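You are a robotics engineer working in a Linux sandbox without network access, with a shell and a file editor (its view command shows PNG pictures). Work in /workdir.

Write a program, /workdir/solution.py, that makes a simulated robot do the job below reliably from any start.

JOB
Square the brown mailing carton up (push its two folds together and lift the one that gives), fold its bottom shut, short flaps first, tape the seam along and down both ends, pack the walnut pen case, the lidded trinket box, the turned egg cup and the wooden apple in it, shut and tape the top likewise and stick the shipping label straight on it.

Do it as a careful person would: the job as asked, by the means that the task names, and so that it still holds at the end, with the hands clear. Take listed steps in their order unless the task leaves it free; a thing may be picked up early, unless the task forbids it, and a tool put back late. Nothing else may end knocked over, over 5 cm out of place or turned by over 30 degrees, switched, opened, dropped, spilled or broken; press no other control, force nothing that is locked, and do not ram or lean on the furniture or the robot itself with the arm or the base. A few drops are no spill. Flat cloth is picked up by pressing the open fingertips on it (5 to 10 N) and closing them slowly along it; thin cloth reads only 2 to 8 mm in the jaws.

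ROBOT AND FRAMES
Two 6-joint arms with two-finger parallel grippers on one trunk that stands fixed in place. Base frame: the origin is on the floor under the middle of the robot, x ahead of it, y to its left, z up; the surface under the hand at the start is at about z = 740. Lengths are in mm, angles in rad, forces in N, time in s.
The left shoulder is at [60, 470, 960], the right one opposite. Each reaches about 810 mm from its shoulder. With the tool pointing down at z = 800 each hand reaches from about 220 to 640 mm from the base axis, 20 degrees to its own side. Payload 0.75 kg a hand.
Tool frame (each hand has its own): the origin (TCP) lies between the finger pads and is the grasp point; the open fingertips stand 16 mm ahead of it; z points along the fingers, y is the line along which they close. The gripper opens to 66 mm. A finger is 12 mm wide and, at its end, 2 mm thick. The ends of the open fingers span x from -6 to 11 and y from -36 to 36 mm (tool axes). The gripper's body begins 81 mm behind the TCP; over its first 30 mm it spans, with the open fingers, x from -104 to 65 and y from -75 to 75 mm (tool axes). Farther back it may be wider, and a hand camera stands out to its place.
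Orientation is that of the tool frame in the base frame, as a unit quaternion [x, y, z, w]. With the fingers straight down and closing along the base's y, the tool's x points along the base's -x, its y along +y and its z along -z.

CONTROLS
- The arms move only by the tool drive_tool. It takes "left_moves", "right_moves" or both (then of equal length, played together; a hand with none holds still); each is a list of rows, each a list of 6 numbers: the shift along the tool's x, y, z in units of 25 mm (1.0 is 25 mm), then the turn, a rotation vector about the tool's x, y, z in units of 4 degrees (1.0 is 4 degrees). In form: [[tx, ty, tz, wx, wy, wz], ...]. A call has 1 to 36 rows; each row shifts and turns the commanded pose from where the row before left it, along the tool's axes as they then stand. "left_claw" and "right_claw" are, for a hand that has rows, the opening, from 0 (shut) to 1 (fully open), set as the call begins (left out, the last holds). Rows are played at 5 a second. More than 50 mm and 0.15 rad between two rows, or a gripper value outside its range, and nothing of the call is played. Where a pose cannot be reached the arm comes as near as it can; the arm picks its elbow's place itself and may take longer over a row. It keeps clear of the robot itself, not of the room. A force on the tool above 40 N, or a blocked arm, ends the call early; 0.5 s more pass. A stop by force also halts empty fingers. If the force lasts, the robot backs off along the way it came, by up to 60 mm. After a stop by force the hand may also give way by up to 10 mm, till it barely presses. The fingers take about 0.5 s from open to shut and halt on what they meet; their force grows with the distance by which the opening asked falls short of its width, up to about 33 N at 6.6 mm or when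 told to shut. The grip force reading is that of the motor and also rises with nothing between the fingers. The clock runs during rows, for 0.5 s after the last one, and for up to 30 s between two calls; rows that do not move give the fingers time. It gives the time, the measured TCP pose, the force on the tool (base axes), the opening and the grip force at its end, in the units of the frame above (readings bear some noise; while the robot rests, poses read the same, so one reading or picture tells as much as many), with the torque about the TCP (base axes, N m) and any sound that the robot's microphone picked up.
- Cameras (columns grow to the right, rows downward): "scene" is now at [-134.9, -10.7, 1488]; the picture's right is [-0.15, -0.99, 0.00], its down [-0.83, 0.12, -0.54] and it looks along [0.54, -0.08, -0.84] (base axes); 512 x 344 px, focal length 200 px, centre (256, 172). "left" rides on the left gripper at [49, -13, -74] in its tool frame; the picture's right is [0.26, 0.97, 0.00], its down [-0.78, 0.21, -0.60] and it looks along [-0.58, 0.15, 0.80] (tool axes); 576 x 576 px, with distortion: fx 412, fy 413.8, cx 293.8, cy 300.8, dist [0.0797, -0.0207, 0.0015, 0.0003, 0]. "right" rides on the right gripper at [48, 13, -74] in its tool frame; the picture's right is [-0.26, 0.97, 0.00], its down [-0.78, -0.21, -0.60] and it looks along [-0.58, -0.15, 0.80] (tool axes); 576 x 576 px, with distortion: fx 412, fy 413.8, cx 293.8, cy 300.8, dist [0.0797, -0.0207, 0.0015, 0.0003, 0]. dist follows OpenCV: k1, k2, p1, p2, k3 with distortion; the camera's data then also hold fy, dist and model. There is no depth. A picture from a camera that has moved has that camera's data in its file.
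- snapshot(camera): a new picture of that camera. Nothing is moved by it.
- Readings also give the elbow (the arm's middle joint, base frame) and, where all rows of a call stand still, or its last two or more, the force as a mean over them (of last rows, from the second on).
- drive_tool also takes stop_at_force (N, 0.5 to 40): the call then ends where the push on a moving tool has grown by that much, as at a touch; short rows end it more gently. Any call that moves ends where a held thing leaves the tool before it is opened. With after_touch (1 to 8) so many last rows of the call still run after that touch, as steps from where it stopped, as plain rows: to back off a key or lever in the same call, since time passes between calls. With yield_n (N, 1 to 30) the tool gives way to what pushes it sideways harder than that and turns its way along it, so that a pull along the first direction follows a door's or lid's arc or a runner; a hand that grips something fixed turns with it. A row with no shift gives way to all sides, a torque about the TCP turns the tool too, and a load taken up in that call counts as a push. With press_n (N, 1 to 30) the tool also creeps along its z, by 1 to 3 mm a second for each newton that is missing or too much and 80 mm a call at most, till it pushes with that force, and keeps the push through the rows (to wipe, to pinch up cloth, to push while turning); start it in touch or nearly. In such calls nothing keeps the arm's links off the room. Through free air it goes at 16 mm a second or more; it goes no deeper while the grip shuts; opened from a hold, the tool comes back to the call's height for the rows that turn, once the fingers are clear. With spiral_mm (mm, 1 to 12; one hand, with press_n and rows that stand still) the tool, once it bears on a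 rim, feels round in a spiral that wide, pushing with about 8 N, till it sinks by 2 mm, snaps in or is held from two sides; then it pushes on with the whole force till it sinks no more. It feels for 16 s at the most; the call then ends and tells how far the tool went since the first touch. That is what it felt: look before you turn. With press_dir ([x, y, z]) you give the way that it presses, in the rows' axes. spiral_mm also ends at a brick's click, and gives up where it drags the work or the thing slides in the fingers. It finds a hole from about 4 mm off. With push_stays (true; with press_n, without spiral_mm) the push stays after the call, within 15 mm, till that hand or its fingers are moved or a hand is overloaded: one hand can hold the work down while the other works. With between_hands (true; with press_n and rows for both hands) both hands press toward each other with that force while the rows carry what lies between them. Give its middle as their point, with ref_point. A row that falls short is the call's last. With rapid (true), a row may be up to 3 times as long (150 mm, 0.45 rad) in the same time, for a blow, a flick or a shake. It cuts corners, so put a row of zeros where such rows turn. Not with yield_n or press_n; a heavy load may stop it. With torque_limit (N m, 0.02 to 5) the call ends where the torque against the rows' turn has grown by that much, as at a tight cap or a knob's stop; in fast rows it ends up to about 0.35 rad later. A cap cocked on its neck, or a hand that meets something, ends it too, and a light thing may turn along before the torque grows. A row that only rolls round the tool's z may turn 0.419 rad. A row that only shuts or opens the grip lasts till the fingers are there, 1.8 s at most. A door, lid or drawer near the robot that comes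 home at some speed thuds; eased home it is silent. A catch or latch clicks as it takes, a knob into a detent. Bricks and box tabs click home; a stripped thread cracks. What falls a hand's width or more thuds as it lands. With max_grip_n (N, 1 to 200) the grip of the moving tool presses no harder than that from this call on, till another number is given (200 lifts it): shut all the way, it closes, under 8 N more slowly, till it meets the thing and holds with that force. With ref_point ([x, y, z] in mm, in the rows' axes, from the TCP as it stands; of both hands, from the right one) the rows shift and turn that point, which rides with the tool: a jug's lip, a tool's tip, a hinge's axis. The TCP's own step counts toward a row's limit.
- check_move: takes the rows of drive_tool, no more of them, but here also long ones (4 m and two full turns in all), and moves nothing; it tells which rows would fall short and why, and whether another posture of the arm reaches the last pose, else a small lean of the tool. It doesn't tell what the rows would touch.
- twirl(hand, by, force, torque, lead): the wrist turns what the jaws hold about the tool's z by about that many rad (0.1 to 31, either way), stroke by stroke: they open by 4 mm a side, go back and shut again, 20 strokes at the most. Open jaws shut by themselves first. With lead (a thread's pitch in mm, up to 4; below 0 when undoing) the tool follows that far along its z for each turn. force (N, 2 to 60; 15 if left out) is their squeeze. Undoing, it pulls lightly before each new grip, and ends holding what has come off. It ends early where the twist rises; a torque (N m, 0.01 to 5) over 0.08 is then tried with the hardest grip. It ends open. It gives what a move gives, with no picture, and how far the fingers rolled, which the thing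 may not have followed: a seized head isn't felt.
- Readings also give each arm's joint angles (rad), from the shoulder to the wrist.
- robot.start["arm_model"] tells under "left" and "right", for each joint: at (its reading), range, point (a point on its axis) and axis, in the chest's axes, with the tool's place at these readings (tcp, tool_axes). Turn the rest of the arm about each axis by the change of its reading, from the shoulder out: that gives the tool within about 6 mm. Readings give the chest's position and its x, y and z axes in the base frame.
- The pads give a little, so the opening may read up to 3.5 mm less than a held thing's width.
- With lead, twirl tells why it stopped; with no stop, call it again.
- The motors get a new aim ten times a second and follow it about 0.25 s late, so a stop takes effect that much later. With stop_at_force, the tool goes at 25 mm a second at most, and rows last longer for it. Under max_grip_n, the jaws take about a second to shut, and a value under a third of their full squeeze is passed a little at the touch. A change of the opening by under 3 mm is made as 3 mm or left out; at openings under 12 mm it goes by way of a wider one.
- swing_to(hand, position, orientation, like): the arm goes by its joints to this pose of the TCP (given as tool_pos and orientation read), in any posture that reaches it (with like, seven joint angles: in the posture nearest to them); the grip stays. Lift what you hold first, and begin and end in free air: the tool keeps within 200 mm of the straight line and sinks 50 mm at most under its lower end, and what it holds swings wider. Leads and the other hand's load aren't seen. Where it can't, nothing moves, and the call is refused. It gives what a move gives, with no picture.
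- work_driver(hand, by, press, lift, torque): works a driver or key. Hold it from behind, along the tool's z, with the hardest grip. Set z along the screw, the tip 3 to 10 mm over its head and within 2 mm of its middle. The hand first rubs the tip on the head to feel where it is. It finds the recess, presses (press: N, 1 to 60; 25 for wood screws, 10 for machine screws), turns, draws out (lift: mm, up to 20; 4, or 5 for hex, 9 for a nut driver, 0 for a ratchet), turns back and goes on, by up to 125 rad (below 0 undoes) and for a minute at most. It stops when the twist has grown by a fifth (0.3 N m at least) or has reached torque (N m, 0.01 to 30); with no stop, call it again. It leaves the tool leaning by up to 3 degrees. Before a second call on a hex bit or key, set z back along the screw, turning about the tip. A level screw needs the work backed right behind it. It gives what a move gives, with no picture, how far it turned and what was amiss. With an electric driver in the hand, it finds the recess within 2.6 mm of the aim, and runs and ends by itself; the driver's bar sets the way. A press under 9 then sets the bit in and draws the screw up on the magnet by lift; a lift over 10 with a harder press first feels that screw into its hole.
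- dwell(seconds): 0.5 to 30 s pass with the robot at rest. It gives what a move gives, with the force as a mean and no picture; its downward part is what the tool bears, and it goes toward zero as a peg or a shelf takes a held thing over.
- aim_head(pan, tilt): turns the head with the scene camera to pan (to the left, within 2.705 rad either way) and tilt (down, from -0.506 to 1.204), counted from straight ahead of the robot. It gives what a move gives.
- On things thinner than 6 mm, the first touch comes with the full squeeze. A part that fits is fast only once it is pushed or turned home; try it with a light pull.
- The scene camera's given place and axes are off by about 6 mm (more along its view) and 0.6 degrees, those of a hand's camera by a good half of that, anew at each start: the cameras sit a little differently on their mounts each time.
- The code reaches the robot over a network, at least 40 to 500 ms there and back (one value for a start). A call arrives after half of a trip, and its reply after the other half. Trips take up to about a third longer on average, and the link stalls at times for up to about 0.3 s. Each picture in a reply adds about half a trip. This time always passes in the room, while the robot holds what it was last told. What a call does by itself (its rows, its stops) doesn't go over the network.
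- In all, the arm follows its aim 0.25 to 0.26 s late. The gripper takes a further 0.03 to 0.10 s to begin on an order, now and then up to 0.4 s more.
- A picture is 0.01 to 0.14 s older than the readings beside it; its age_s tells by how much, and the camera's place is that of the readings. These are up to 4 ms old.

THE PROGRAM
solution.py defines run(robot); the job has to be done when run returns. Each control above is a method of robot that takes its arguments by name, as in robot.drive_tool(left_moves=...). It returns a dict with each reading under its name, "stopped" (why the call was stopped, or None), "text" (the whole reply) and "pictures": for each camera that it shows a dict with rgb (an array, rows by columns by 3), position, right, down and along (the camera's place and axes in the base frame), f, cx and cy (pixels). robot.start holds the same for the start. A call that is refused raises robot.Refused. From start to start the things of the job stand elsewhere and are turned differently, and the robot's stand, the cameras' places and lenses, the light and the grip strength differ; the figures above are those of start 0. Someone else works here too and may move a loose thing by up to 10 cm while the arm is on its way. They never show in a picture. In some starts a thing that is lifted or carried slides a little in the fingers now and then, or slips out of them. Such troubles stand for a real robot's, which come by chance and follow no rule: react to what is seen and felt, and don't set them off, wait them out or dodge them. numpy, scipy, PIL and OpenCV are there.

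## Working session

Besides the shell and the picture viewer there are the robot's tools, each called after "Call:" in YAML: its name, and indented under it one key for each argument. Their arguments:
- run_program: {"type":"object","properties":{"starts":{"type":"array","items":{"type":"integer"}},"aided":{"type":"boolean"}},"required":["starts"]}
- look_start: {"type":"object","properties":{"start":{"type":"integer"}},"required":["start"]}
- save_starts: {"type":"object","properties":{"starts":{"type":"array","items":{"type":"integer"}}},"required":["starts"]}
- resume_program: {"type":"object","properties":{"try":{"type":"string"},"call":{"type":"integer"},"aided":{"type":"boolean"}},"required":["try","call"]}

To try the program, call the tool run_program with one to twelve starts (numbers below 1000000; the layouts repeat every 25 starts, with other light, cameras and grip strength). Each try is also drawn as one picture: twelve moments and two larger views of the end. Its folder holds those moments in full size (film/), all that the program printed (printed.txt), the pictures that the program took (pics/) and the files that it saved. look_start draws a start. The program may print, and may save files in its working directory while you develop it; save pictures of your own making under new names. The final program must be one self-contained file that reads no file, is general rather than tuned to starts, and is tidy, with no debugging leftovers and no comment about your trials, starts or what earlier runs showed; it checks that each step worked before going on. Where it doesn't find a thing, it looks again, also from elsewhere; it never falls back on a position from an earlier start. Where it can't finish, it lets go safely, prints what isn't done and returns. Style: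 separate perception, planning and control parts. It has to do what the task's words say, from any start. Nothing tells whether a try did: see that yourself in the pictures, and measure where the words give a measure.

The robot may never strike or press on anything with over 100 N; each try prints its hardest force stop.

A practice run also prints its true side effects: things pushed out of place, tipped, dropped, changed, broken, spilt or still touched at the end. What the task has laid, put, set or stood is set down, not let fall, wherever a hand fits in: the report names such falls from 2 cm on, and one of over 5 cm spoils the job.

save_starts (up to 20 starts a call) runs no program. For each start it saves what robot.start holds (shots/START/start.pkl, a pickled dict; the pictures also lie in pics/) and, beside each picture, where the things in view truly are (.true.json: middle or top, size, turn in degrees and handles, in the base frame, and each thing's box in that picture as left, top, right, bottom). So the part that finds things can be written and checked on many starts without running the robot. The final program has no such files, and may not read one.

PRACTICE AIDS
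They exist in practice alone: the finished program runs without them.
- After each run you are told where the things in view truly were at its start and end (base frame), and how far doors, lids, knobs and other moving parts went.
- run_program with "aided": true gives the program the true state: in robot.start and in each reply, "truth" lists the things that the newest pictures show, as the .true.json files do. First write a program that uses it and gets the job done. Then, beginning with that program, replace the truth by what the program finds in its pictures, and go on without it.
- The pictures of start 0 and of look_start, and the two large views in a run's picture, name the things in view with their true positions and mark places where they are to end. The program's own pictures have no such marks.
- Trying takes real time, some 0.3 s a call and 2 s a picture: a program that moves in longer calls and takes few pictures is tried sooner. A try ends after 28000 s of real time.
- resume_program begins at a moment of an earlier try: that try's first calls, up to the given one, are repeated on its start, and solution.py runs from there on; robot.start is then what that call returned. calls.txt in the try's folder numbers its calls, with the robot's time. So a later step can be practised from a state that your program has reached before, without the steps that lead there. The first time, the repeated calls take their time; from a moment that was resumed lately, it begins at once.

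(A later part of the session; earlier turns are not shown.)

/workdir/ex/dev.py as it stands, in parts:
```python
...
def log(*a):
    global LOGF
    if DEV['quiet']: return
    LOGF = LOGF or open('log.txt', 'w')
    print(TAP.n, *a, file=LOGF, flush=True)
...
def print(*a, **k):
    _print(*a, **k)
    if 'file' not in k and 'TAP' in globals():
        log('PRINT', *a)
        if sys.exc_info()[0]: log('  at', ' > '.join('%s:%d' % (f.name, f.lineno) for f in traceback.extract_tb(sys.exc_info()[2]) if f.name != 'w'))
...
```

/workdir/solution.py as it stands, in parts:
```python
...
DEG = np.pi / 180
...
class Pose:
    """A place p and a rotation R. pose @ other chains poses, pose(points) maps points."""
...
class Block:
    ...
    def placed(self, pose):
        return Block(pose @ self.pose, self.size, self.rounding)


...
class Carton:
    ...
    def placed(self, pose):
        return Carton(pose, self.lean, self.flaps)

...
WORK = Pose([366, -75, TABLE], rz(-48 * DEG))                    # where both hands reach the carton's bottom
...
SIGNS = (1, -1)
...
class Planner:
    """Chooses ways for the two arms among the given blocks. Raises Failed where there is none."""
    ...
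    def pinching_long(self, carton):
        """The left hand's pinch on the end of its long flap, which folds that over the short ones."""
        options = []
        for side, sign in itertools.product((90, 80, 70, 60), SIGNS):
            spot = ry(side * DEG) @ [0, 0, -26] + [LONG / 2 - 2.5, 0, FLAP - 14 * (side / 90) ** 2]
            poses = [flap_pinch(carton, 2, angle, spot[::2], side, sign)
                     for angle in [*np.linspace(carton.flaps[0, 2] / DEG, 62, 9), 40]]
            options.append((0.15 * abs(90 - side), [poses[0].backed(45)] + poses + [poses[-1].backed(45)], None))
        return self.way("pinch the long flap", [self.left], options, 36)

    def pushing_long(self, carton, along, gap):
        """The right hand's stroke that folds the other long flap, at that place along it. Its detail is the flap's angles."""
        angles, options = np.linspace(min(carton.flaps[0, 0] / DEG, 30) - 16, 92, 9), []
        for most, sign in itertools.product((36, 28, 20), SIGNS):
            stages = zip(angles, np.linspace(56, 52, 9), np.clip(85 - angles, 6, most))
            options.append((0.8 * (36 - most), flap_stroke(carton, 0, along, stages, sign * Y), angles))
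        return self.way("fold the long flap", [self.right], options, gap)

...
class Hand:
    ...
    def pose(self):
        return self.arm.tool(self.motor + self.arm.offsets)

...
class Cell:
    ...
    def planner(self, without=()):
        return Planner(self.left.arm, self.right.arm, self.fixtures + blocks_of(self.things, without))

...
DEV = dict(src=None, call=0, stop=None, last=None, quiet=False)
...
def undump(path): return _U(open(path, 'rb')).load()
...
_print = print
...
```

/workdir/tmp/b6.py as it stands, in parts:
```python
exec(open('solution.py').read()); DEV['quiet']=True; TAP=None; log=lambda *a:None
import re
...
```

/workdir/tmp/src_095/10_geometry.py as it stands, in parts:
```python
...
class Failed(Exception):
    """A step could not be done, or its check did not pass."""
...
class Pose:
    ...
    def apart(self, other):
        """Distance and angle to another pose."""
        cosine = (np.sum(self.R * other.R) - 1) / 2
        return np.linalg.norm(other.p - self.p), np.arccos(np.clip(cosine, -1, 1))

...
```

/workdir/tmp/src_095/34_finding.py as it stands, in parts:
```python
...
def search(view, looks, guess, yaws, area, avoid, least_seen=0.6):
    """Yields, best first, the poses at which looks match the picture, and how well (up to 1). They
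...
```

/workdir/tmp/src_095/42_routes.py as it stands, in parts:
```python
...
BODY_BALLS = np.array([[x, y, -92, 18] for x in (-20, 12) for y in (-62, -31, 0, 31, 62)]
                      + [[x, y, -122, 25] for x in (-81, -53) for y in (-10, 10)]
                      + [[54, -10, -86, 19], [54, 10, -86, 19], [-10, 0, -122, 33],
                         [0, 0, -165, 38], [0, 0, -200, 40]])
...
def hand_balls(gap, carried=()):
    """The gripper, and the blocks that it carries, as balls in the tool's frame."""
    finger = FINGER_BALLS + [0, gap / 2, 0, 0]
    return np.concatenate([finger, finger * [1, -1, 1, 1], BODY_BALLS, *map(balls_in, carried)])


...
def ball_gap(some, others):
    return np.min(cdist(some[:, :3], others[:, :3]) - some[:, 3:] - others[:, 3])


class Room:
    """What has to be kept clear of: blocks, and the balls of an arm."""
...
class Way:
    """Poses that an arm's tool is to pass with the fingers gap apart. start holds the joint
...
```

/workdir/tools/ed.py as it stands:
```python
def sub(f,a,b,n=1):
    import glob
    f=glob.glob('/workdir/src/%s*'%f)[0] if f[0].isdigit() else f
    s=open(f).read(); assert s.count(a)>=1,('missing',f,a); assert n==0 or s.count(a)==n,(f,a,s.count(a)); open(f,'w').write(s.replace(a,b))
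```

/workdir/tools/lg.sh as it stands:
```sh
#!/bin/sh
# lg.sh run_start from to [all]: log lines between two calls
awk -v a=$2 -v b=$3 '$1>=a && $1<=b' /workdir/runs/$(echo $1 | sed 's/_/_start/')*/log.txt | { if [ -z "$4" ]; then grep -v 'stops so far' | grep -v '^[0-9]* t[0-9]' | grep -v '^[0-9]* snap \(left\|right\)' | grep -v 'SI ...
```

```bash
cd /workdir && cat src/50_control.py
```

```text
# ======================================================================================
# Control
# ======================================================================================

MOST_GIVE = 6.6 * DEG    # with a joint much farther from its command, the robot takes the arm for blocked


class Hand:
    """What one arm has been told, and what it has read."""

    def __init__(self, name):
        self.name, self.arm = name, Arm(name)
        self.motor = self.read = self.force = self.gap = None
        self.sent = None             # the commanded pose, as the robot counts it
        self.goal = None             # the joint angles wanted, as motor readings
        self.sense = np.zeros(6)     # the way each joint moved last
        self.trim = np.zeros(6)      # correction learnt at the present goal
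        self.bias = np.zeros(6)      # the part of such corrections that holds everywhere
        self.push = np.zeros(3)      # force that the tool is to exert
        self.point = np.zeros(3)     # where on the tool it does so
        self.load = 0.0              # how much of the tape gun's weight (N) it bears
        self.held = None             # the name of the thing that it holds, and its pose on the tool

    @property
    def q(self):
        return self.goal + self.arm.offsets

    @property
    def aim(self):
        return self.arm.tool(self.q)

    @property
    def pose(self):
        return self.arm.tool(self.motor + self.arm.offsets)

    @property
    def carried(self):
        return THINGS[self.held[0]].blocks_at(self.held[1]) if self.held else []

    def balls(self, carried=()):
        return arm_balls(self.arm, self.motor + self.arm.offsets, hand_balls(self.gap, carried))

    def restart(self):
        """Takes the measured pose for the commanded one, as the robot does after a stop."""
        self.sent, self.goal = self.read, self.motor.copy()
        self.sense, self.trim, self.push = np.zeros(6), self.bias, np.zeros(3)

    @property
    def lag(self):
        return self.aim(self.point) - self.pose(self.point)

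    def retreat(self, by, rise=0):
        """The pose that far back along the fingers and higher by rise, or as nearly so as the arm reaches."""
        poses = (self.aim.backed(back * by).shifted(up * by * Z)
                 for back, up in ((1, rise / by), (1, 0), (0.7, 0), (0.4, 0.4), (0, 0.7), (0.4, 0), (0, 0.3)))
        return next((pose for pose in poses if self.arm.spare(self.arm.joints(pose, self.q)) > 0), self.aim)

    def lean_in(self, sideways, upright, press=None):
        """Adds the push that makes up for the tool's lag, up to the given forces. Along press,
        if that is given, the push is just that."""
        free = np.eye(3) if press is None else np.eye(3) - np.outer(unit(press), unit(press))
        values, ways = np.linalg.eigh(self.arm.stiffness(self.q, self.aim(self.point)))
        stiffness = ways * np.minimum(values, 0.8) @ ways.T
        push = free @ (self.push + 0.8 * stiffness @ free @ self.lag)
        push[:2] *= min(1, sideways / (np.linalg.norm(push[:2]) + 1e-9))
        push[2] = np.clip(push[2], -upright, upright)
        self.push = push if press is None else push + press

    def row(self, q, push=None):
        """The row that leads to true joint angles q, ahead of friction, push and load."""
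        goal = q - self.arm.offsets
        step = goal - self.goal
        self.sense = np.clip(self.sense + step / (0.15 * DEG), -1, 1)
        self.trim = self.bias + (self.trim - self.bias) * np.exp(-np.abs(step) / (6 * DEG))
        self.goal, tool = goal, self.arm.tool(q)
        if push is not None:
            self.push = np.array(push, float)
        torques = self.arm.torques(q, self.push, tool(self.point))
        if self.load:
            torques += self.arm.torques(q, self.load * Z, tool(self.held[1](GUN_CENTRE)))
        ahead, give = self.trim - self.arm.friction_lag(q, self.sense), torques / JOINT_STIFFNESS
        share = np.min((MOST_GIVE - ahead * np.sign(give)) / np.maximum(np.abs(give), 1e-6))
        command = goal + ahead + min(share, 1) * give
        target = self.arm.tool(np.clip(command, *(JOINT_RANGE + [0.01, -0.01]).T))
        distance, angle = self.sent.apart(target)
        target = self.sent.toward(target, min(1, 49 / max(distance, 1e-6), 0.147 / max(angle, 1e-6)))
        change, self.sent = self.sent.inverse() @ target, target
        return [*map(float, change.p / 25), *map(float, turn_vector(change.R) / (4 * DEG))]


class Body:
    """Moves the arms along true poses. Raises Failed where the robot stops them."""

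    def __init__(self, robot):
        self.robot, self.sounds = robot, ""
        self.hands = {name: Hand(name) for name in HANDS}
        self.left, self.right = self.hands["left"], self.hands["right"]
        self.take(robot.start)
        for hand in self.hands.values():
            hand.restart()

    def take(self, reply):
        self.reply = reply
        self.sounds += reply.get("heard") or ""
        for name, hand in self.hands.items():
            hand.read = Pose(reply[f"{name}_tool_pos"],
                             Rotation.from_quat(reply[f"{name}_orientation"]).as_matrix())
            rough = np.delete(np.array(reply[f"{name}_joint angles"], float), 2)
            fine = hand.arm.joints(hand.read, rough)
            agree = fine is not None and np.max(np.abs(fine - rough)) < 0.008
            hand.motor = fine if agree else rough
            hand.force = np.array(reply[f"{name}_force"], float)
            hand.gap = reply[f"{name}_finger_gap"]

    def follow(self, paths, claws=None, pushes=None, **options):
        """Plays joint paths ({hand: one set of angles a row}) together. pushes gives, for a
        hand, the force to exert at each row."""
        count = max(len(path) for path in paths.values())
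        for first in range(0, count, 36):
            call = dict(options)
            for hand, path in paths.items():
                force = (pushes or {}).get(hand, [None])
                call[f"{hand.name}_moves"] = [
                    hand.row(path[min(k, len(path) - 1)], force[min(k, len(force) - 1)])
                    for k in range(first, min(first + 36, count))]
                if claws and hand in claws:
                    call[f"{hand.name}_claw"] = float(np.clip(claws[hand] / FULL_GAP, 0, 1))
            self.take(self.robot.drive_tool(**call))
            if self.reply["stopped"] or "out of reach" in self.reply["text"]:
                for hand in paths:
                    hand.restart()
                raise Failed(f"a move was stopped ({self.reply['stopped'] or 'out of reach'})")

    def travel(self, hand, corners, speed=170.0, gap=None):
        """Goes through sets of joint angles. Rows can't lead through a straight wrist, so that
        stretch is made by the joints."""
        legs = [[corners[0]]]
        for a, b in zip(corners, corners[1:]):
            if a[4] * b[4] < 0:
                before, after = np.clip((a[4] + np.sign(a[4]) * np.array([-0.2, 0.2])) / (a[4] - b[4]), 0, 1)
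                legs[-1].append(a + (b - a) * before)
                legs.append([a + (b - a) * after])
            legs[-1].append(b)
        for leg in legs:
            if leg is not legs[0]:
                self.swing(hand, leg[0])
            self.follow({hand: joint_path(hand.arm, leg, speed)}, None if gap is None else {hand: gap})

    def swing(self, hand, q):
        goal = q - hand.arm.offsets
        target = hand.arm.tool(goal)
        self.take(self.robot.swing_to(
            hand=hand.name, position=target.p.tolist(), like=np.insert(goal, 2, 0.0).tolist(),
            orientation=Rotation.from_matrix(target.R).as_quat().tolist()))
        sense = np.sign(goal - hand.goal)
        hand.restart()
        if self.reply["stopped"] or np.max(np.abs(hand.motor - goal)) > 0.2:
            raise Failed(f"the {hand.name} arm did not swing through")
        hand.sent, hand.goal, hand.sense = target, goal, sense

    def move(self, goals, speed=120.0, pushes=None, rows=1, **options):
        """Moves hands straight to poses ({hand: pose, or a list of poses}), together."""
        ways = {hand: [hand.aim] + (way if isinstance(way, list) else [way])
                for hand, way in goals.items()}
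        paths = straight_paths({hand: (hand.arm, hand.q, way) for hand, way in ways.items()}, speed, rows)
        ramps = {hand: np.linspace(hand.push, force, len(paths[hand]) + 1)[1:]
                 for hand, force in (pushes or {}).items()}
        self.follow(paths, pushes=ramps, **options)

    def press(self, pushes, rows=3):
        """Changes the forces that hands exert ({hand: force}) where they stand."""
        self.move({hand: hand.aim for hand in pushes}, pushes=pushes, rows=rows)

    def bear_down(self, hand, force):
        """Presses down with a hand that nearly touches, till it reads that much more force."""
        free = hand.force[2]
        for _ in range(7):
            missing = force - (hand.force[2] - free)
            if missing < 0.25 * force:
                return
            self.press({hand: hand.push - missing * Z})
        raise Failed("the fingers find nothing to press on")

    def trace(self, goals, step=9.0, most=(12, 12), extra=1, gaps=None, press=None, astray=np.inf):
        """As move, but step by step, pushing as hard as it takes to stay on the way, within
        most (sideways and upright, N), and with the force press if that is given. extra more
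        steps are spent at the end. gaps gives a hand's openings along the way. It gives up where
        a hand lags by more than astray."""
        ways = {hand: (hand.arm, hand.q, [hand.aim] + (way if isinstance(way, list) else [way]))
                for hand, way in goals.items()}
        paths = straight_paths(ways, step / (2 * ROW_TIME), spin=0.06)
        count = len(next(iter(paths.values())))
        for k in range(0, count + 2 * extra, 2):
            for hand in goals:
                hand.lean_in(*most, press)
            claws = {hand: np.interp((k + 2) / count, np.linspace(0, 1, len(each)), each)
                     for hand, each in (gaps or {}).items()}
            self.follow({hand: path[k:k + 2] or path[-1:] for hand, path in paths.items()}, claws)
            if any(np.linalg.norm(hand.lag * [0.6, 0.6, 1]) > astray for hand in goals):
                raise Failed("a hand is held up")

    def settle(self, *hands, within=1.2):
        """Corrects the command until the free-moving hands read where they should be."""
        for attempt in range(4):
            if any(attempt > 1 and np.linalg.norm(hand.lag) > 9 or np.linalg.norm(hand.force) > 28 for hand in hands):
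                raise Failed("a hand is held up")
            off = [hand for hand in hands if np.any(np.array(hand.pose.apart(hand.aim))
                                                    > [within, 0.6 * within * DEG])]
            if not off:
                break
            for hand in off:
                miss = hand.goal - hand.motor
                clear = np.abs(miss) > 0.08 * DEG
                gain = np.where(miss * hand.sense < 0, 0.4, 0.8) * clear    # less where a joint turns back
                hand.sense = np.where(clear, np.sign(miss), hand.sense)
                hand.trim = np.clip(hand.trim + gain * miss, -3 * DEG, 3 * DEG)
            self.follow({hand: [hand.q] for hand in off})
        for hand in hands:
            hand.bias = np.clip(0.8 * hand.bias + 0.2 * hand.trim, -1.5 * DEG, 1.5 * DEG)

    def arrive(self, hand, pose, speed):
        """Moves a hand the last stretch to pose, on which its fingers are to meet nothing."""
        self.move({hand: pose}, speed)
        if hand.lag @ pose.R[:, 2] > 8:
            raise Failed("the fingers have met something")
        self.settle(hand)

    def claw(self, gap, *hands):
        self.follow({hand: [hand.q] * 4 for hand in hands}, dict.fromkeys(hands, gap))

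    def wait(self, seconds):
        self.take(self.robot.dwell(seconds=seconds))

    def aim_head(self, pan, tilt):
        self.take(self.robot.aim_head(pan=pan, tilt=tilt))


class Eyes:
    """Takes pictures, corrected for what is known of each camera, with the robot masked out."""

    def __init__(self, body):
        self.body, self.gains, self.head_error = body, {}, Pose()

    def view(self, hand=None):
        """A view from a hand's camera, or from the head's."""
        name = hand.name if hand else "scene"
        picture = self.body.robot.snapshot(camera=name)["pictures"][name]
        view = View(picture, hand and hand.name, hand and hand.motor.copy(), self.gains.get(name, 1.0))
        if hand:
            motor = hand.arm.joints(view.pose @ CAMERA_MOUNT[name].inverse(), hand.motor)
            if motor is not None and np.max(np.abs(motor - hand.motor)) < 0.03:
                view.motor = motor
            view.pose = camera_pose(hand.arm, view.motor)
            view.hide_fingers(view.pose @ hand.arm.mount.inverse(), hand.gap)
        else:
            view.pose = view.pose @ self.head_error
        for other in self.body.hands.values():
            if other is not hand:
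                view.hide(other.balls())
        return view
```

```bash
cd /workdir && cat > tmp/c1.py <<'E'
import re,glob,sys,numpy as np
for run in sys.argv[1:]:
  for d in sorted(glob.glob(f'runs/{run}_start*')):
    L=open(d+'/log.txt').read().split('\n')
    r=None;out=[];snap=''
    for l in L:
        m=re.search(r'\| ?r \[([^\]]*)\]',l)
        if m: r=np.array(m.group(1).split(),float)
        if 'snap scene' in l:
            snap=' '.join(re.findall(r'[lr][tb]f=-?\d+',l))
        if 'TRACK wedge_flaps' in l or (out and out[-1]!='\n' and 'TRACK fold_flaps' in l):
            m=re.search(r'\[([^\]]*)\] yaw (\S+)',l); c=np.array(m.group(1).split(),float); y=np.radians(float(m.group(2)))
            off=(r-c)[:2]@[np.cos(y),np.sin(y)]
            out.append('(%d,%d) %.1f z%d %s|'%(c[0],c[1],off,r[2]-c[2],re.sub(r'[a-z=]','',snap)))
            if 'TRACK fold' in l: out.append('\n')
    print(d[5:]); print(' '+' '.join(out),end='')
E
python3 tmp/c1.py 098; head -c 600 runs/098_start189/log.txt | tail -c 300
```

```text
098_start182
 (357,-73) 11.0 z51 92 0 102| (355,-73) 4.5 z51 93 0 101| (355,-73) 4.5 z51 94 0 101| (354,-73) 4.7 z50 94 0 101| (354,-73) 4.8 z50 95 101| 
 (383,-83) 7.7 z48 93 90 104| (382,-83) 6.4 z48 94 90 103| (382,-83) 5.6 z49 94 90 102| (382,-83) 5.1 z50 95 90 101| (381,-82) 6.6 z50 97 90 97| 
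098_start183
 (361,-75) 5.9 z48 93 0 102| (359,-76) 2.3 z49 95 0 101| (358,-75) 3.2 z49 93 101| 
 (384,-82) 9.8 z48 94 90 104| (383,-82) 3.3 z48 94 90 103| (383,-82) 3.9 z48 96 90 100| 
098_start185
 (360,-75) 9.7 z51 94 -0 100| (359,-75) 2.6 z50 95 -0 100| (358,-74) 3.4 z50 93 100| 
 (386,-81) 7.8 z48 92 90 104| (386,-81) 4.2 z48 93 90 102| (386,-81) 3.1 z49 94 90 102| (386,-80) 4.0 z49 95 90 98| 
098_start188
 (361,-73) 7.7 z50 92 1 102| (357,-73) 3.2 z50 93 1 101| (357,-73) 3.7 z50 92 101| 
 (385,-84) 7.7 z48 90 94 104| (385,-84) 2.4 z48 90 94 103| (383,-82) 5.0 z48 94 90 102| 
098_start189
 (364,-71) 12.4 z51 92 0 104| (362,-72) 0.2 z49 94 0 105| (362,-73) -0.1 z49 94 105| 
 (380,-76) 14.3 z48 94 90 106| (374,-71) 7.4 z49 95 90 103| (361,-61) 7.5 z50 95 90 100| (360,-58) 6.8 z50 96 90 100| (359,-57) 8.3 z50 96 90 100| 
 (383,-79) 12.2 z49 92 104| (377,-73) 6.8 z50 93 103| (374,-70) 7.6 z50 93 103| (363,-60) 8.5 z50 93 103| (364,-61) 7.4 z50 92 103| 
 (383,-80) 10.8 z48 92 105| (376,-72) 8.6 z49 93 104| (369,-65) 8.0 z51 94 102| (364,-60) 7.5 z50 94 102| (365,-60) 7.4 z50 95 102| 
 (382,-80) 11.1 z48 92 105| (377,-74) 7.0 z49 93 103| (375,-71) 7.8 z51 94 102| (368,-65) 7.9 z51 94 102| (368,-65) 7.7 z51 94 102| 
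 (383,-79) 10.1 z48 92 105| (379,-75) 7.1 z50 93 103| (372,-69) 6.5 z51 94 102| (368,-66) 7.0 z50 95 103| (369,-66) 6.2 z50 97 100| 
 (384,-81) 8.5 z48 93 105| (381,-78) 9.5 z47 94 105| (377,-72) 5.5 z52 94 101| (369,-67) 6.4 z52 94 101| (369,-67) 6.3 z52 94 102| 
 (383,-79) 10.9 z49 92 104| (376,-72) 8.5 z49 94 104| (369,-66) 6.7 z51 95 102| (362,-61) 5.9 z50 96 100| (361,-60) 6.6 z50 97 100| 
 (381,-78) 13.5 z48 92 105| (376,-70) 8.2 z50 93 103| (364,-59) 7.9 z51 94 102| (362,-59) 7.9 z49 94 103| (363,-58) 7.9 z49 96 101| 
098_start192
 (355,-72) 13.8 z49 95 -0 103| (354,-72) -0.2 z50 96 -0 97| (353,-73) -0.2 z50 97 96| 
 (380,-78) 15.0 z47 93 90 106| (380,-77) 2.7 z48 94 90 102| (379,-77) 3.5 z48 94 90 102| 
098_start194
 098_start195
 (359,-70) 9.1 z50 91 -0 102| (357,-70) 3.9 z50 92 -0 101| (357,-70) 3.6 z51 92 -0 101| (356,-70) 3.5 z50 93 -0 101| (356,-70) 3.6 z50 93 101| 
098_start196
 (359,-64) 13.1 z51 93 -0 102| (356,-63) 3.0 z52 94 -0 100| (356,-63) 2.8 z52 94 100| 
 (380,-77) 12.4 z47 92 90 107| (381,-78) 4.4 z50 93 90 102| (381,-78) 3.8 z50 93 90 103| (380,-77) 4.7 z49 94 90 103| (379,-77) 5.4 z49 96 90 103| 
098_start197
 (359,-71) 10.4 z50 93 -0 102| (356,-72) 4.7 z50 94 -0 101| (356,-72) 4.5 z50 94 -0 101| (351,-69) 4.3 z50 94 -0 101| (351,-69) 4.5 z50 94 101| 
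 (383,-77) 10.3 z48 93 90 104| (376,-73) 7.4 z47 94 90 104| (369,-67) 7.2 z48 94 90 103| (362,-62) 5.8 z50 94 90 101| (362,-61) 5.9 z50 94 90 101| 
 (385,-82) 9.6 z49 92 103| (382,-80) 7.1 z50 93 102| (381,-79) 7.8 z50 93 102| (372,-70) 7.8 z49 94 103| (372,-70) 7.8 z49 93 103| 
098_start198
 (360,-63) 14.4 z51 92 1 103| (356,-62) 6.2 z51 93 1 102| (348,-58) 6.4 z47 94 1 104| (340,-54) 6.5 z48 94 1 104| (340,-54) 6.8 z48 94 104| 
 (381,-76) 12.4 z48 90 92 106| (376,-72) 6.2 z50 90 94 103| (371,-68) 7.1 z49 90 94 90 104| (364,-61) 7.2 z49 90 95 90 104| (364,-61) 7.2 z49 90 95 90 104| 
 (386,-82) 8.3 z47 93 90 106| (386,-81) 7.7 z48 93 90 105| (370,-66) 9.6 z48 93 90 105| (364,-62) 6.7 z52 94 90 102| (364,-62) 6.5 z52 95 90 102| 
 (385,-81) 8.3 z49 90 91 90 104| (381,-78) 8.4 z48 90 93 90 106| (374,-72) 9.0 z48 90 93 90 106| (363,-63) 8.3 z49 90 93 90 104| (363,-63) 8.3 z49 90 93 90 104| 
 (386,-81) 8.9 z49 90 92 90 105| (385,-81) 7.8 z48 90 92 90 105| (380,-76) 8.2 z48 90 93 90 105| (370,-67) 7.9 z48 90 93 90 105| (370,-67) 8.0 z48 90 93 90 105| 
098_start199
 (357,-71) 11.8 z48 92 -0 104| (354,-71) 1.5 z49 93 -0 101| (354,-71) 2.1 z49 93 101| 
lag [ 0.1 -0.4 -2.5] F [ 2 -1  1] push [0. 0. 0.] gap 66.0
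5 snap left bbf=0 fbf=0 ftf=0 lbf=0 ltf=0 lw=2
6 t14 calibrate:2241<look_round:3220 | l [355.8 -47.  933.2] lag [ 0.1  0.5 -1.5] F [-5  4  1] push [0. 0. 0.] gap 66.0
7 snap left bbf=0 btf=0 bw=178 fbf=0 ftf=0 lbf=0 ltf=0 lw=2
8 t18 calibrat
```

```bash
cd /workdir && cat > tmp/a9.py <<'E'
exec(open('solution.py').read().replace("itertools.product((90, 80, 70, 60), SIGNS)","itertools.product((90, 80, 70, 60,50,40), SIGNS)")); DEV['quiet']=True; TAP=None; log=lambda *a:None
job=undump(sorted(glob.glob('runs/098_start189/ck_14*'))[0])[1]; cell=job.cell; pl=cell.planner()
_print({n:p.p[:2] for n,p in cell.things.items()})
def way(what,arms,options,gap,*a,**k):
    if 'pinch' not in what: return Planner.way(pl,what,arms,options,gap,*a,**k)
    push=np.concatenate(pl.pushing_long(c,-55,24).balls); o=[]
    for cost,poses,_ in options:
        w=Way(arms[0],poses,gap,hand_balls(gap),Room(pl.blocks))
        o.append('%d/%d'%(max(w.room,-99),min(ball_gap(np.c_[P(BODY_BALLS[:,:3]),BODY_BALLS[:,3]],push) for P in poses[-3:-1])))
    _print(c.pose.p[:2],*o)
pl.way=way
for xy in ((388,-83),(380,-76),(375,-71),(370,-67),(365,-62),(360,-58),(340,-54)):
    c=cell.carton.placed(Pose([*xy,cell.carton.pose.p[2]],WORK.R)); c.flaps[0]=np.array([-11,98,-15,98])*DEG; pl.pinching_long(c)
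E
python3 tmp/a9.py; grep -n "class Way" -A62 src/42_routes.py | cut -d- -f2- | cut -c1-160
```

```text
{'label': array([661.7, 107. ]), 'tape gun': array([ 564.2, -495.4])}
[388. -83.] -7/30 -5/42 -3/16 10/30 -99/2 14/19 -99/-10 13/0 -99/-24 -99/-20 -99/-28 14/-26
[380. -76.] -9/35 -6/50 -2/19 6/36 -99/4 7/19 -99/-9 6/0 -99/-22 -99/-20 -99/-28 6/-30
[375. -71.] -10/35 -6/50 -1/19 4/36 -99/4 2/19 -99/-9 1/0 -99/-22 -99/-20 -99/-28 2/-30
[370. -67.] -10/35 -6/50 0/19 1/36 -99/4 -2/19 -99/-9 -2/0 -99/-22 -99/-20 -99/-28 -2/-30
[365. -62.] -10/35 -9/50 -8/19 -3/36 -99/4 -7/19 -99/-9 -6/0 -99/-22 -99/-20 -99/-28 -5/-30
[360. -58.] -10/35 -14/50 -8/19 -8/36 -99/4 -12/19 -99/-9 -8/0 -99/-22 -99/-20 -99/-28 -8/-30
[340. -54.] -27/35 -20/50 -19/19 -22/36 -4/4 -20/19 -99/-9 -21/0 -99/-22 -99/-20 -99/-28 -8/-30
138:class Way:
    """Poses that an arm's tool is to pass with the fingers gap apart. start holds the joint
    angles for the first one; the wrist is bent backward only if need be, or if that is asked for.
    room is the least distance (mm) on the way from an obstacle, from the end of the arm's reach,
    or between the gripper's body and the table."""

    def __init__(self, arm, poses, gap, balls, room, cost=0.0, detail=None, backward=False):
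        self.arm, self.poses, self.gap, self.cost, self.detail = arm, poses, gap, cost, detail
        self.start, self.room, self.balls, chosen = None, -1000.0, [], None
        first = arm.joints(poses[0])
        for penalty in () if first is None else (0,) if backward else (0, 12):
            path = [other_wrist(first) if penalty or backward else first]
            while len(path) < len(poses) and path[-1] is not None:
                path.append(arm.joints(poses[len(path)], path[-1]))
            if path[-1] is None:
                return
            if len(path) < 2 or np.abs(np.diff(path, axis=0)).max() < 1.3:
                spare = min(200 * min(min(arm.spare(q), q[4] * np.sign(path[0][4]) - 0.15) for q in path), 60)
                if min(spare, 25) - penalty > min(self.room, 25):
                    chosen, self.start, self.room = path, path[0], spare
            if self.room > 13:
                break
        if self.room > 0:
            self.balls = [arm_balls(arm, q, balls) for q in chosen]
            body = np.concatenate([each[FINGERS:FINGERS + len(BODY_BALLS)] for each in self.balls])
            self.room = min(self.room, room.clearance(np.concatenate(self.balls)),
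                            np.min(body[:, 2] - body[:, 3]) - TABLE)

    def __getitem__(self, index):
        return self.poses[index]

    @property
    def merit(self):
        """A measure by which to compare ways; those with the wrist bent backward lose a little."""
        return min(self.room, 15) - self.cost - 4 * (self.start[4] < 0)


def best_way(arm, options, gap, room, carried=(), enough=25.0, backward=False):
    """Of options (cost, poses, detail), the way with the most room for its cost, or None."""
    best, top, balls = None, -np.inf, hand_balls(gap, carried)
    for cost, poses, detail in options:
        if enough - cost > top:
            way = Way(arm, poses, gap, balls, room, cost, detail, backward)
            if way.room > 0 and min(way.room, enough) - cost > top:
                best, top = way, min(way.room, enough) - cost
    return best
```

```bash
cd /workdir && cat src/60_cell.py src/62_handling.py
```

```text
# ======================================================================================
# The job: keeping track of the scene and getting about in it
# ======================================================================================


class Cell:
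    """The robot, and what it knows of the table and the things on it."""

    def __init__(self, robot):
        self.body = Body(robot)
        self.eyes = Eyes(self.body)
        self.left, self.right = self.body.left, self.body.right
        self.fixtures, self.table, self.rear = STAND + [UNSEEN], None, np.inf
        self.gun_home = self.gun_place = None    # where the tape gun lay at first, and where it is kept
        self.things, self.packed = {}, {}        # poses on the table, and in the carton's frame
        self.fallen = set()                      # the items that have slipped out of the fingers
        self.stiff = False                       # whether the carton's folds have withstood a push
        self.carton = self.label = None          # label: its pose once it is on the carton

    def planner(self, without=()):
        return Planner(self.left.arm, self.right.arm, self.fixtures + blocks_of(self.things, without))

    def carton_blocks(self, carton=None):
        """The carton's blocks, and those of what is in it."""
        carton = carton or self.carton
        if carton is None:
            return []
        return carton.blocks() + [part.placed(carton.pose) for part in blocks_of(self.packed)]

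    # ---- getting about

    def other(self, hand):
        return self.left if hand is self.right else self.right

    def go(self, hand, q, gap=None):
        """Takes a hand to joint angles q, clear of everything, and opens it to gap."""
        room = Room([TABLE_TOP] + self.fixtures + blocks_of(self.things) + self.carton_blocks(),
                    self.other(hand).balls(self.other(hand).carried))
        balls = hand_balls(hand.gap if gap is None else gap, hand.carried)
        self.body.travel(hand, plan_route(hand.arm, balls, hand.q, q, room, hand.held), gap=gap)

    def begin(self, way):
        """Takes a hand to the start of its way, and returns that hand."""
        hand = self.body.hands[way.arm.name]
        self.go(hand, way.start, None if hand.held else way.gap)
        self.body.settle(hand, within=3)
        return hand

    def alone(self, way):
        """As begin, with the other hand out of the way."""
        self.park(self.other(self.body.hands[way.arm.name]))
        return self.begin(way)

    def free_hands(self):
        return [hand for hand in (self.left, self.right) if not hand.held and not hand.push.any()]

    def parked(self):
        return [hand for hand in (self.left, self.right) if np.abs(hand.q - PARKED[hand.name]).max() < 0.2]

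    def park(self, *hands):
        """Takes the given hands, or both, out of the way, unless they hold or press something."""
        for hand in hands or (self.left, self.right):
            if hand in self.free_hands() and hand not in self.parked():
                self.go(hand, PARKED[hand.name])
                if hand.gap < 45:
                    self.body.claw(FULL_GAP, hand)

    # ---- seeing

    def calibrate(self):
        """Finds the flat carton and measures the cameras and the arms against it."""
        body, eyes, arms = self.body, self.eyes, {name: hand.arm for name, hand in self.body.hands.items()}
        body.follow({hand: joint_path(hand.arm, [hand.q, PARKED[name]]) for name, hand in body.hands.items()},
                    dict.fromkeys(body.hands.values(), FULL_GAP))
        for pan, tilt in ((-0.25, 0.9), (-0.6, 0.9), (0.2, 0.9)):
            body.aim_head(pan, tilt)
            flat = find_flat(eyes.view())
            if flat:
                break
        else:
            raise Failed("the flat carton isn't to be seen")
        outlines, fingertips = [], []
        for name, hand in body.hands.items():
            views, hand.arm.errors = [], np.zeros(12)
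            for q in in_turn(hand.q, calibration_postures(hand.arm, flat(FLAT_MIDDLE))):
                self.go(hand, q)
                views.append(eyes.view(hand))
            self.park(hand)
            eyes.gains[name] = colour_gains(views, flat)
            for view in views:
                view.balance(eyes.gains[name])
            outlines += filter(None, [lock_on(view, flat(FLAT_BOXES), ON_TABLE) or lock_on(view, flat(FLAT_BOXES), ON_FLOOR)
                                      for view in views])
            fingertips.append(Fingertips(views))
        if min(sum(outline.view.hand == name for outline in outlines) for name in HANDS) < 4:
            raise Failed("the hands' cameras don't show the flat carton well")
        flat, misses = calibrate(arms, outlines, fingertips, flat)
        if max(misses[:len(outlines)]) > 2.5:
            raise Failed("the pictures of the flat carton don't agree")
        body.aim_head(-0.25, 0.9)
        eyes.head_error = Pose()
        head = eyes.view()
        eyes.gains["scene"] = colour_gains([head], flat)
        head.balance(eyes.gains["scene"])
        eyes.head_error = head_error(head, flat)
        self.carton, self.table = lying_carton(flat, FLAT_LEAN), find_table(head)

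    def solids(self, without=()):
        """What may hide a thing or be taken for it: the carton and the other things."""
        carton = [] if self.carton is None or "carton" in without else list(self.carton.boxes())
        held = {hand.held[0]: hand.pose @ hand.held[1] for hand in (self.left, self.right) if hand.held}
        return carton + [points for name, pose in {**self.things, **held}.items() if name not in without
                         for solids in placed_looks(THINGS[name].looks, pose).values() for points in solids]

    def sight(self, name, view, anywhere=False):
        """Notes where the view shows a thing, near its known place or anywhere. False if nowhere."""
        thing, guess = THINGS[name], None if anywhere else self.things[name]
        pose = find_on_table(view, thing.looks, thing.symmetry, guess and on_table(*guess.p[:2], guess.yaw), self.solids([name]))
        if not pose and name in self.fallen:
            pose = find_on_card(view, thing, guess, self.solids([name, "carton"]))
            pose = pose if pose and self.carton.covers(pose.p) else None
        if pose is None or name in ITEMS and pose.p[0] > self.rear:    # that would be a drawing on the board
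            return False
        self.things[name] = pose
        return True

    def look_at(self, hands, target, distance, directions):
        """A view of target from the camera of one of the hands, or None if none gets there."""
        way = self.planner().viewing([hand.arm for hand in hands], target, distance, directions, self.carton_blocks())
        busy = [hand for hand in (self.left, self.right) if hand not in self.free_hands()]
        if way and all(ball_gap(way.balls[0], hand.balls(hand.carried)) > 25 for hand in busy):
            return self.eyes.view(self.alone(way))
        return None

    def seek(self, names):
        """Finds things with the head's camera, and failing that with those of the hands."""

        def unseen(names, view, anywhere=True):
            return [name for name in list(names) if not (name in self.things and self.sight(name, view)
                                                         or anywhere and self.sight(name, view, True))]

        missing = unseen(names, self.eyes.view(), anywhere=False)
        if missing:
            self.park()
            missing = unseen(missing, self.eyes.view())
        known = [self.things[name].p + step for name in missing if name in self.things
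                 for step in 90 * np.array([0 * X, Y, -Y, -X, X])]
        for spot in known + [on_table(x, y).p for x in (600, 440, 300) for y in (100, -80, -260, -440, -620)]:
            if missing and cv2.pointPolygonTest(self.table, tuple(spot[:2]), True) > -60:
                directions = [Z + 0.3 * unit((spot - self.carton.pose.p) * [1, 1, 0]), Z, Z - 0.4 * X, Z - X]
                view = self.look_at(self.free_hands(), spot, 380, directions)
                missing = unseen(missing, view) if view else missing
        if missing:
            raise Failed(f"the {missing[0]} isn't to be seen")

    def approach(self, name, plan):
        """Takes a hand to the start of the first of the ways that plan() gives for a thing, and
        plans anew by what its camera shows there, or on the way. Returns the hand and the ways, or None."""
        sure = False
        for attempt in range(6):
            ways = plan()
            if not ways:
                return None
            first, before = ways[0], self.things[name]
            if not sure and (attempt % 2 or not faces(first, before(THINGS[name].skin))):
                directions = [Z + k * unit(first.arm.shoulder - before.p) for k in (0.5, 1, 2, 4)]
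                first = self.planner().viewing([first.arm], before.p, 270, directions, self.carton_blocks()) or first
            hand = self.alone(first)
            if sure:
                return hand, ways
            seen = self.sight(name, self.eyes.view(hand))
            sure = seen and self.things[name].apart(before)[0] < 18
            if not seen or not (sure or attempt):
                self.park(hand)
                self.seek([name])
        raise Failed(f"the {name} isn't where it seems to be")

    def close_in(self, hand, name, pose, near):
        """Brings a hand's fingers round a thing. From near before it, it looks whether that is still there,
        and follows it if it is a little off. Along the line of sight, the picture tells little."""
        before = self.things[name]
        self.body.move({hand: pose.backed(near)})
        self.body.settle(hand)
        view = self.eyes.view(hand)
        gone = not self.sight(name, view) and is_gone(view, placed_looks(THINGS[name].looks, before))
        off, line = self.things[name].p - before.p, unit(pose.p - hand.pose(hand.arm.mount.p))
        shift = (off - off @ line * line) * [1, 1, 0]
        if gone or np.linalg.norm(shift) > 14 or np.any(np.array(self.things[name].apart(before)) > [32, 7 * DEG]):
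            raise Failed(f"the {name} has been moved")
        if np.linalg.norm(shift) > 6:
            pose = pose.shifted(shift)
            self.body.move({hand: pose.backed(near)}, 60)
        self.body.arrive(hand, pose, 45)

    def has_slid(self, hand, by):
        """Whether what a hand holds is seen to have shifted by that much anywhere; that is noted."""
        name, before = hand.held
        views = [self.eyes.view(each) for each in (None, self.other(hand))]
        now = fit_held(views, THINGS[name].looks, hand.pose, before, self.solids([name])) or before
        slid = np.abs(now(THINGS[name].skin) - before(THINGS[name].skin)).max() > by
        if slid:
            hand.held = name, now
        return slid

    def track(self, *hands, flaps=(), slack=16.0, shapes=()):
        """Notes where the head, the parked hands and the given ones see the carton, and the angles of the given
        flaps. It is looked for within slack of where it should be, then farther off and in other shapes."""
        views = [self.eyes.view(hand) for hand in (None, *hands, *self.parked())]
        others = self.solids(["carton"])
        carton = fit_carton(views, self.carton, others, flaps, slack)
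        if carton is None:
            guess = find_carton(views[0], [self.carton, *shapes], others)
            carton = guess and fit_carton(views, guess, others, flaps, slack)
        if carton is None:
            raise Failed("the carton isn't as it should be")
        self.carton = carton
        return carton


# ======================================================================================
# The job: handling the loose things
# ======================================================================================


def grip_on(cell, hand, name, grip):
    """Shuts a hand, which has the pose grip on a thing, and checks by the fingers' gap that it has it."""
    cell.body.claw(0, hand)
    if not -7 < hand.gap - THINGS[name].width < 6:
        raise Failed(f"the fingers missed the {name}")
    hand.held = (name, grip.inverse())
    del cell.things[name]


def let_go(cell, hand, gap, pose):
    """Opens a hand, which leaves the thing that it held at pose."""
    name = hand.held[0]
    if hand.gap < THINGS[name].width - 12:
        raise Failed(f"the {name} has slipped out")
    cell.body.claw(gap, hand)
    hand.held = None
    cell.things[name] = pose


def item_ways(cell, name, goals, tilts, rise=20, without=()):
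    carton = cell.carton
    if carton.flaps[0, 0] < -45 * DEG:    # spread flaps give way
        carton = carton.folded(1.2 * SPREAD)
    return cell.planner([name, *without]).moving(THINGS[name], cell.things[name], goals,
                                                 cell.carton_blocks(carton), tilts, rise)


def move_item(cell, name, goals, tilts, rise=20):
    """Sets an item at the best of goals(), which gives (cost, pose) pairs, and returns its pose
    there. None if no hand can do that."""
    body, ready = cell.body, cell.approach(name, lambda: item_ways(cell, name, goals(), tilts, rise))
    if not ready:
        return None
    hand, (take, put) = ready
    cell.close_in(hand, name, take[1], 45)
    grip_on(cell, hand, name, take.detail.inverse() @ take[1])
    body.move({hand: take[2]}, 80)
    put_down(cell, put)
    return put.detail


def put_down(cell, way):
    body, hand = cell.body, cell.begin(way)
    body.move({hand: way[1]}, 80)
    body.settle(hand)
    body.move({hand: way[2].shifted(3 * Z)}, 30)
    if hand.force[2] < 8:    # it doesn't stand yet
        body.move({hand: way[2].shifted(0.5 * Z)}, 30)
    let_go(cell, hand, way.gap, way.detail)
    body.move({hand: way[3]}, 80)


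def rake(cell, name):
    """Swings an item that is too far to be gripped nearer. False if that can't be done."""
    body, others = cell.body, {each: pose for each, pose in cell.things.items() if each in ITEMS and each != name}
    ready = cell.approach(name, lambda: cell.planner(ITEMS).raking(THINGS[name], cell.things[name], cell.carton_blocks(),
                                                                   blocks_of(others)))
    if not ready:
        return False
    hand, (way,) = ready
    body.move({hand: way[1]}, 50)
    body.settle(hand)
    body.trace({hand: way[2:-1]}, 14, (6, 8))
    cell.things[name] = way.detail[-1]
    body.move({hand: way[-1]}, 60, pushes={hand: 0 * Z})
    return True


def take_gun(cell):
    """Lifts the tape gun with the right hand."""
    body, hand = cell.body, cell.right
    _, (way,) = cell.approach("tape gun", lambda: [cell.planner(["tape gun"]).taking_gun(cell.things["tape gun"])])
    cell.close_in(hand, "tape gun", way[1], 45)
    grip_on(cell, hand, "tape gun", GUN_GRIP)
    hand.load = GUN_WEIGHT
    body.move({hand: way[2:]}, 60)


def lay_gun(cell, pose):
    body, hand = cell.body, cell.right
    for look in (True, True, False):
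        way = cell.planner().taking_gun(pose, hand.held[1].inverse())
        cell.go(hand, hand.arm.joints(way[-1], way.start))
        body.settle(hand)
        if not (look and cell.has_slid(hand, 8)):
            break
    body.move({hand: way[-2:2:-1]}, 60)
    hand.load = 0.4 * GUN_WEIGHT
    body.move({hand: way[1].toward(way[2], 0.4)}, 40)
    hand.load = 0
    body.press({hand: 0 * Z}, 2)
    let_go(cell, hand, way.gap, pose)
    body.move({hand: way[0]})


def topple_gun(cell):
    """Lays the gun on its side if it has come to stand on edge."""
    body, view = cell.body, cell.eyes.view()
    standing = not cell.sight("tape gun", view, anywhere=True) and find_on_edge(view, cell.solids(["tape gun"]))
    if standing:
        cell.things["tape gun"] = standing
        way = cell.planner(["tape gun"]).toppling(standing)
        hand = cell.begin(way)
        body.arrive(hand, way[1], 45)
        body.claw(0, hand)
        body.move({hand: way[2:-1]}, 30)
        body.claw(44, hand)
        cell.things["tape gun"] = on_table(*standing(-45 * Z)[:2], standing.yaw)
        body.move({hand: way[-1]}, 40)
        cell.park()


def release(cell, hand):
    """Frees a hand from whatever it was doing: it sets down what it holds, opens and draws back.
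    Only the label, which can't be put back, is kept."""
    body = cell.body
    hand.point = np.zeros(3)
    if hand in cell.parked():
        return
    body.press({hand: 0 * Z}, 2)
    if hand.held:
        body.claw(0, hand)    # a stop may have halted fingers that are empty
    if hand.held and hand.gap < THINGS[hand.held[0]].width - 12:
        name, held = hand.held
        cell.things[name] = on_table(*(hand.pose @ held).p[:2], (hand.pose @ held).yaw)
        hand.held, hand.load = None, 0
        cell.fallen |= {name} & set(ITEMS)
    if not hand.held:
        body.claw(max(hand.gap + 8, 24) if hand.gap > 0.5 else 0, hand)
    if not hand.held or hand.held[0] == "peeled label":
        body.move({hand: hand.retreat(60, 25)}, 60)
    elif hand.held[0] == "tape gun":
        cell.has_slid(hand, 8)
        lay_gun(cell, cell.gun_place)
    else:
        name, held = hand.held
        spots = spots_for(cell, name, now=hand.aim @ held)
        way = cell.planner().putting(hand.arm, THINGS[name], held.inverse(), spots, cell.carton_blocks())
        if not way:
            raise Failed(f"there is no place to set the {name} down")
        put_down(cell, way)


def gun_room(cell):
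    """The room that it takes to lift the gun where it lies."""
    way = cell.planner(["tape gun", *ITEMS]).taking_gun(cell.things["tape gun"])
    return swept_room([way], [part for pose in way[1:] for part in GUN.blocks_at(pose @ GUN_GRIP.inverse())])


def spots_for(cell, name, keep_free=None, count=400, now=None):
    """Free places for a thing that stands on the table, or else is at the pose now."""
    rooms = [Room(blocks_of(cell.things, [name]) + cell.carton_blocks() + cell.fixtures), keep_free,
             name in ITEMS and gun_room(cell)]
    return free_spots(name, now or cell.things[name], cell.table, list(filter(None, rooms)), count)


def good_spots(cell, name, keep_free):
    """The free places from which an item can be packed later on."""
    planner = cell.planner(ITEMS)
    return [(cost, spot) for cost, spot in spots_for(cell, name, keep_free, 30) if planner.packs_from(name, spot)]


def put_aside(cell, name, keep_free):
    """Moves a thing out of the room that is to be kept free. False if that can't be done now."""
    if name in ITEMS:
        return any(move_item(cell, name, lambda: spots(cell, name, keep_free), ALL_GRIPS) for spots in (good_spots, spots_for))
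    for _, spot in spots_for(cell, name, keep_free):
        if possible(cell.planner([name]).taking_gun, spot):
            take_gun(cell)
            lay_gun(cell, spot)
            cell.gun_place = spot
            return True
    return False


def clear(cell, keep_free, names):
    """Puts the named things aside, and with them the items that hem them in. Returns those for which there is no way."""
    names = sorted(names, key=lambda name: -np.ptp(THINGS[name].skin[:, 0]))    # the big ones first
    hemming = [name for name in ITEMS if name in cell.things and name not in names
               and any(cell.things[name].apart(cell.things[other])[0] < 120 for other in names)]
    while names:
        moved = next((name for name in names + hemming if put_aside(cell, name, keep_free)), None)
        if moved is None:
            break
        (names if moved in names else hemming).remove(moved)
    return names


def fetch(cell, name, goals, tilts, rise=20):
    """As move_item, but if need be the item is first brought to a handier place, and other things
    are cleared out of its way."""
    thing, shoulder = THINGS[name], cell.right.arm.shoulder

    def handier():
        now = cell.things[name].p
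        return [(cost, spot) for cost, spot in spots_for(cell, name) if np.linalg.norm(spot.p - now) > 30
                and np.linalg.norm(spot.p - shoulder) < max(np.linalg.norm(now - shoulder) - 25, 560)]

    for _ in range(6):
        cell.park()
        cell.track()
        cell.seek([each for each in ITEMS if each in cell.things])
        pose = move_item(cell, name, goals, tilts, rise)
        if pose:
            return pose
        if move_item(cell, name, handier, ALL_GRIPS):
            continue
        for loose in (ITEMS, [*ITEMS, "tape gun"]):
            ways, passed = item_ways(cell, name, handier(), ALL_GRIPS, without=loose), [cell.things[name]]
            if not ways and thing.symmetry:
                ways = cell.planner(loose).raking(thing, cell.things[name], cell.carton_blocks())
                passed = ways and ways[0].detail
            if ways:
                break
        else:
            return None
        keep_free = swept_room(ways[:1], [part for each in passed for part in thing.blocks_at(each)])
        others = [each for each in loose if each in cell.things and each != name
                  and intrudes(keep_free, each, cell.things[each])]
        if len(clear(cell, keep_free, others)) == len(others) and not (thing.symmetry and rake(cell, name)):
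            return None
    return None


def pack(cell, name):
    """Puts an item in its place in the carton. If the hand's camera doesn't show it there, it is
    looked for on the table. One that has slipped into the carton may stay as it lies."""
    pose = fetch(cell, name, lambda: slot(cell.carton, name), UPRIGHT_GRIPS, 100)
    hand = cell.left if cell.right in cell.parked() else cell.right
    if pose and is_gone(cell.eyes.view(hand), placed_looks(THINGS[name].looks, pose)):
        cell.park()
        cell.sight(name, cell.eyes.view(), anywhere=True)
    inside = cell.carton.pose.inverse() @ cell.things[name]
    if np.any(np.abs(inside.p[:2]) > [LONG / 2, SHORT / 2]):
        raise Failed(f"the {name} doesn't get into the carton")
    cell.packed[name] = inside
    del cell.things[name]
```

```bash
cd /workdir && python3 - <<'E'
import sys; sys.path.insert(0,'tools')
from ed import sub
sub('64','''    the middle, or the far flap would spring up past them, and they follow the carton as they drag it along."""
    body, hand = cell.body, cell.right
    for along in (6, -1, -2, -2):
''','''    the middle, or the far flap would spring up past them. Once they drag the carton along, they are there."""
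    body, hand, start = cell.body, cell.right, None
    for along in (6, 0, -1, -2):
''')
sub('64','''        if off < -7.5:
            raise Failed("a short flap has sprung up")
        if off < 3.5:
            return
''','''        start = start or cell.carton.pose
        if off < -7.5:
            raise Failed("a short flap has sprung up")
        if off < (9 if start.apart(cell.carton.pose)[0] > 3.5 else 3.5):
            return
''')
E
W=170 tools/lg.sh 098_194 150 290 | grep -v "snap" | head -70
```

```text
151 TRACK track_lean:2645<slide:2627 [ 426.5 -177.1 745.9] yaw -67.9 lean 2.0 [0. 0. 0. 0.] err [ 1.1 -0.1 -0.3] spread 0.0 yaw 0.5 0.3s
151 WAY slide the carton room 50 cost 0 right
166 TRACK track_lean:2645<slide:2627 [ 399.2 -176.3 745.9] yaw -65.5 lean 2.0 [0. 0. 0. 0.] err [ 1.2 -0.7 -0.3] spread 0.0 yaw 0.9 0.3s
166 WAY slide the carton room 20 cost 0 right
183 TRACK track_lean:2645<make_room:3231 [ 400.7 -173.9 745.9] yaw -83.8 lean 2.0 [0. 0. 0. 0.] err [ 1. -0.2 -0.3] spread 0.0 yaw 0.6 0.3s
184 WORKPLACE ([], ['tape gun']) 1.7s
189 SIGHT tape gun right True [ 475.7 -406.6] 12 err [0.8 0.1] 0.5 age 0 0.0s
194 SIGHT tape gun right False [ 475.7 -406.6] 12 0.2s
194 GONE False
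206 HELD (([2.3, 0. , 6.6]), ([ 0., -5., 0.])) 9.0s
210 HELD (([-1.9, 0. , 0.8]), ([0. , 0.6, 0. ])) 9.1s
215 TEXT heard: thud, thud
221 TRACK track_lean:2645<make_room:3231 [ 400.8 -173.9 745.9] yaw -83.8 lean 2.0 [0. 0. 0. 0.] err [ 1.1 -0.2 -0.3] spread 0.0 yaw 0.7 0.3s
222 SIGHT tape gun None False [ 460. -545.] 24 0.2s
222 SIGHT egg cup None False [ 480.5 -524.8] 15 0.1s
223 SIGHT tape gun None False [ 460. -545.] 24 0.2s
223 SIGHT tape gun None False [ 460. -545.] 24 0.3s
223 SIGHT egg cup None False [ 480.5 -524.8] 15 0.1s
227 SIGHT tape gun right False [ 460. -545.] 24 0.2s
227 SIGHT tape gun right False [ 460. -545.] 24 0.3s
229 SIGHT tape gun right False [ 460. -545.] 24 0.2s
229 SIGHT tape gun right False [ 460. -545.] 24 0.3s
231 SIGHT tape gun right False [ 460. -545.] 24 0.2s
231 SIGHT tape gun right False [ 460. -545.] 24 0.3s
233 SIGHT tape gun right False [ 460. -545.] 24 0.2s
233 SIGHT tape gun right False [ 460. -545.] 24 0.3s
236 SIGHT tape gun right False [ 460. -545.] 24 0.2s
236 SIGHT tape gun right False [ 460. -545.] 24 0.3s
240 SIGHT tape gun left False [ 460. -545.] 24 0.2s
240 SIGHT tape gun left False [ 460. -545.] 24 0.3s
244 SIGHT tape gun right False [ 460. -545.] 24 0.2s
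244 SIGHT tape gun right False [ 460. -545.] 24 0.3s
246 SIGHT tape gun right False [ 460. -545.] 24 0.2s
246 SIGHT tape gun right False [ 460. -545.] 24 0.3s
248 SIGHT tape gun right False [ 460. -545.] 24 0.2s
248 SIGHT tape gun right False [ 460. -545.] 24 0.3s
250 SIGHT tape gun right False [ 460. -545.] 24 0.2s
250 SIGHT tape gun right False [ 460. -545.] 24 0.3s
255 SIGHT tape gun left False [ 460. -545.] 24 0.2s
255 SIGHT tape gun left False [ 460. -545.] 24 0.3s
258 SIGHT tape gun left False [ 460. -545.] 24 0.2s
258 SIGHT tape gun left False [ 460. -545.] 24 0.3s
262 SIGHT tape gun right False [ 460. -545.] 24 0.2s
262 SIGHT tape gun right False [ 460. -545.] 24 0.3s
264 SIGHT tape gun right False [ 460. -545.] 24 0.2s
264 SIGHT tape gun right False [ 460. -545.] 24 0.2s
266 SIGHT tape gun right False [ 460. -545.] 24 0.1s
266 SIGHT tape gun right False [ 460. -545.] 24 0.2s
270 SIGHT tape gun left False [ 460. -545.] 24 0.2s
270 SIGHT tape gun left False [ 460. -545.] 24 0.3s
273 SIGHT tape gun left False [ 460. -545.] 24 0.2s
273 SIGHT tape gun left False [ 460. -545.] 24 0.3s
276 SIGHT tape gun right False [ 460. -545.] 24 0.2s
276 SIGHT tape gun right False [ 460. -545.] 24 0.3s
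280 SIGHT tape gun right False [ 460. -545.] 24 0.2s
280 SIGHT tape gun right False [ 460. -545.] 24 0.3s
282 SIGHT tape gun right False [ 460. -545.] 24 0.1s
282 SIGHT tape gun right False [ 460. -545.] 24 0.2s
282 PRINT Trouble with the step 'make room': the tape gun isn't to be seen.
282 at attempt:3300 > make_room:3232 > seek:2309
282 PRINT failed at call 282
290 SIGHT tape gun None False [ 460. -545.] 24 0.2s
```

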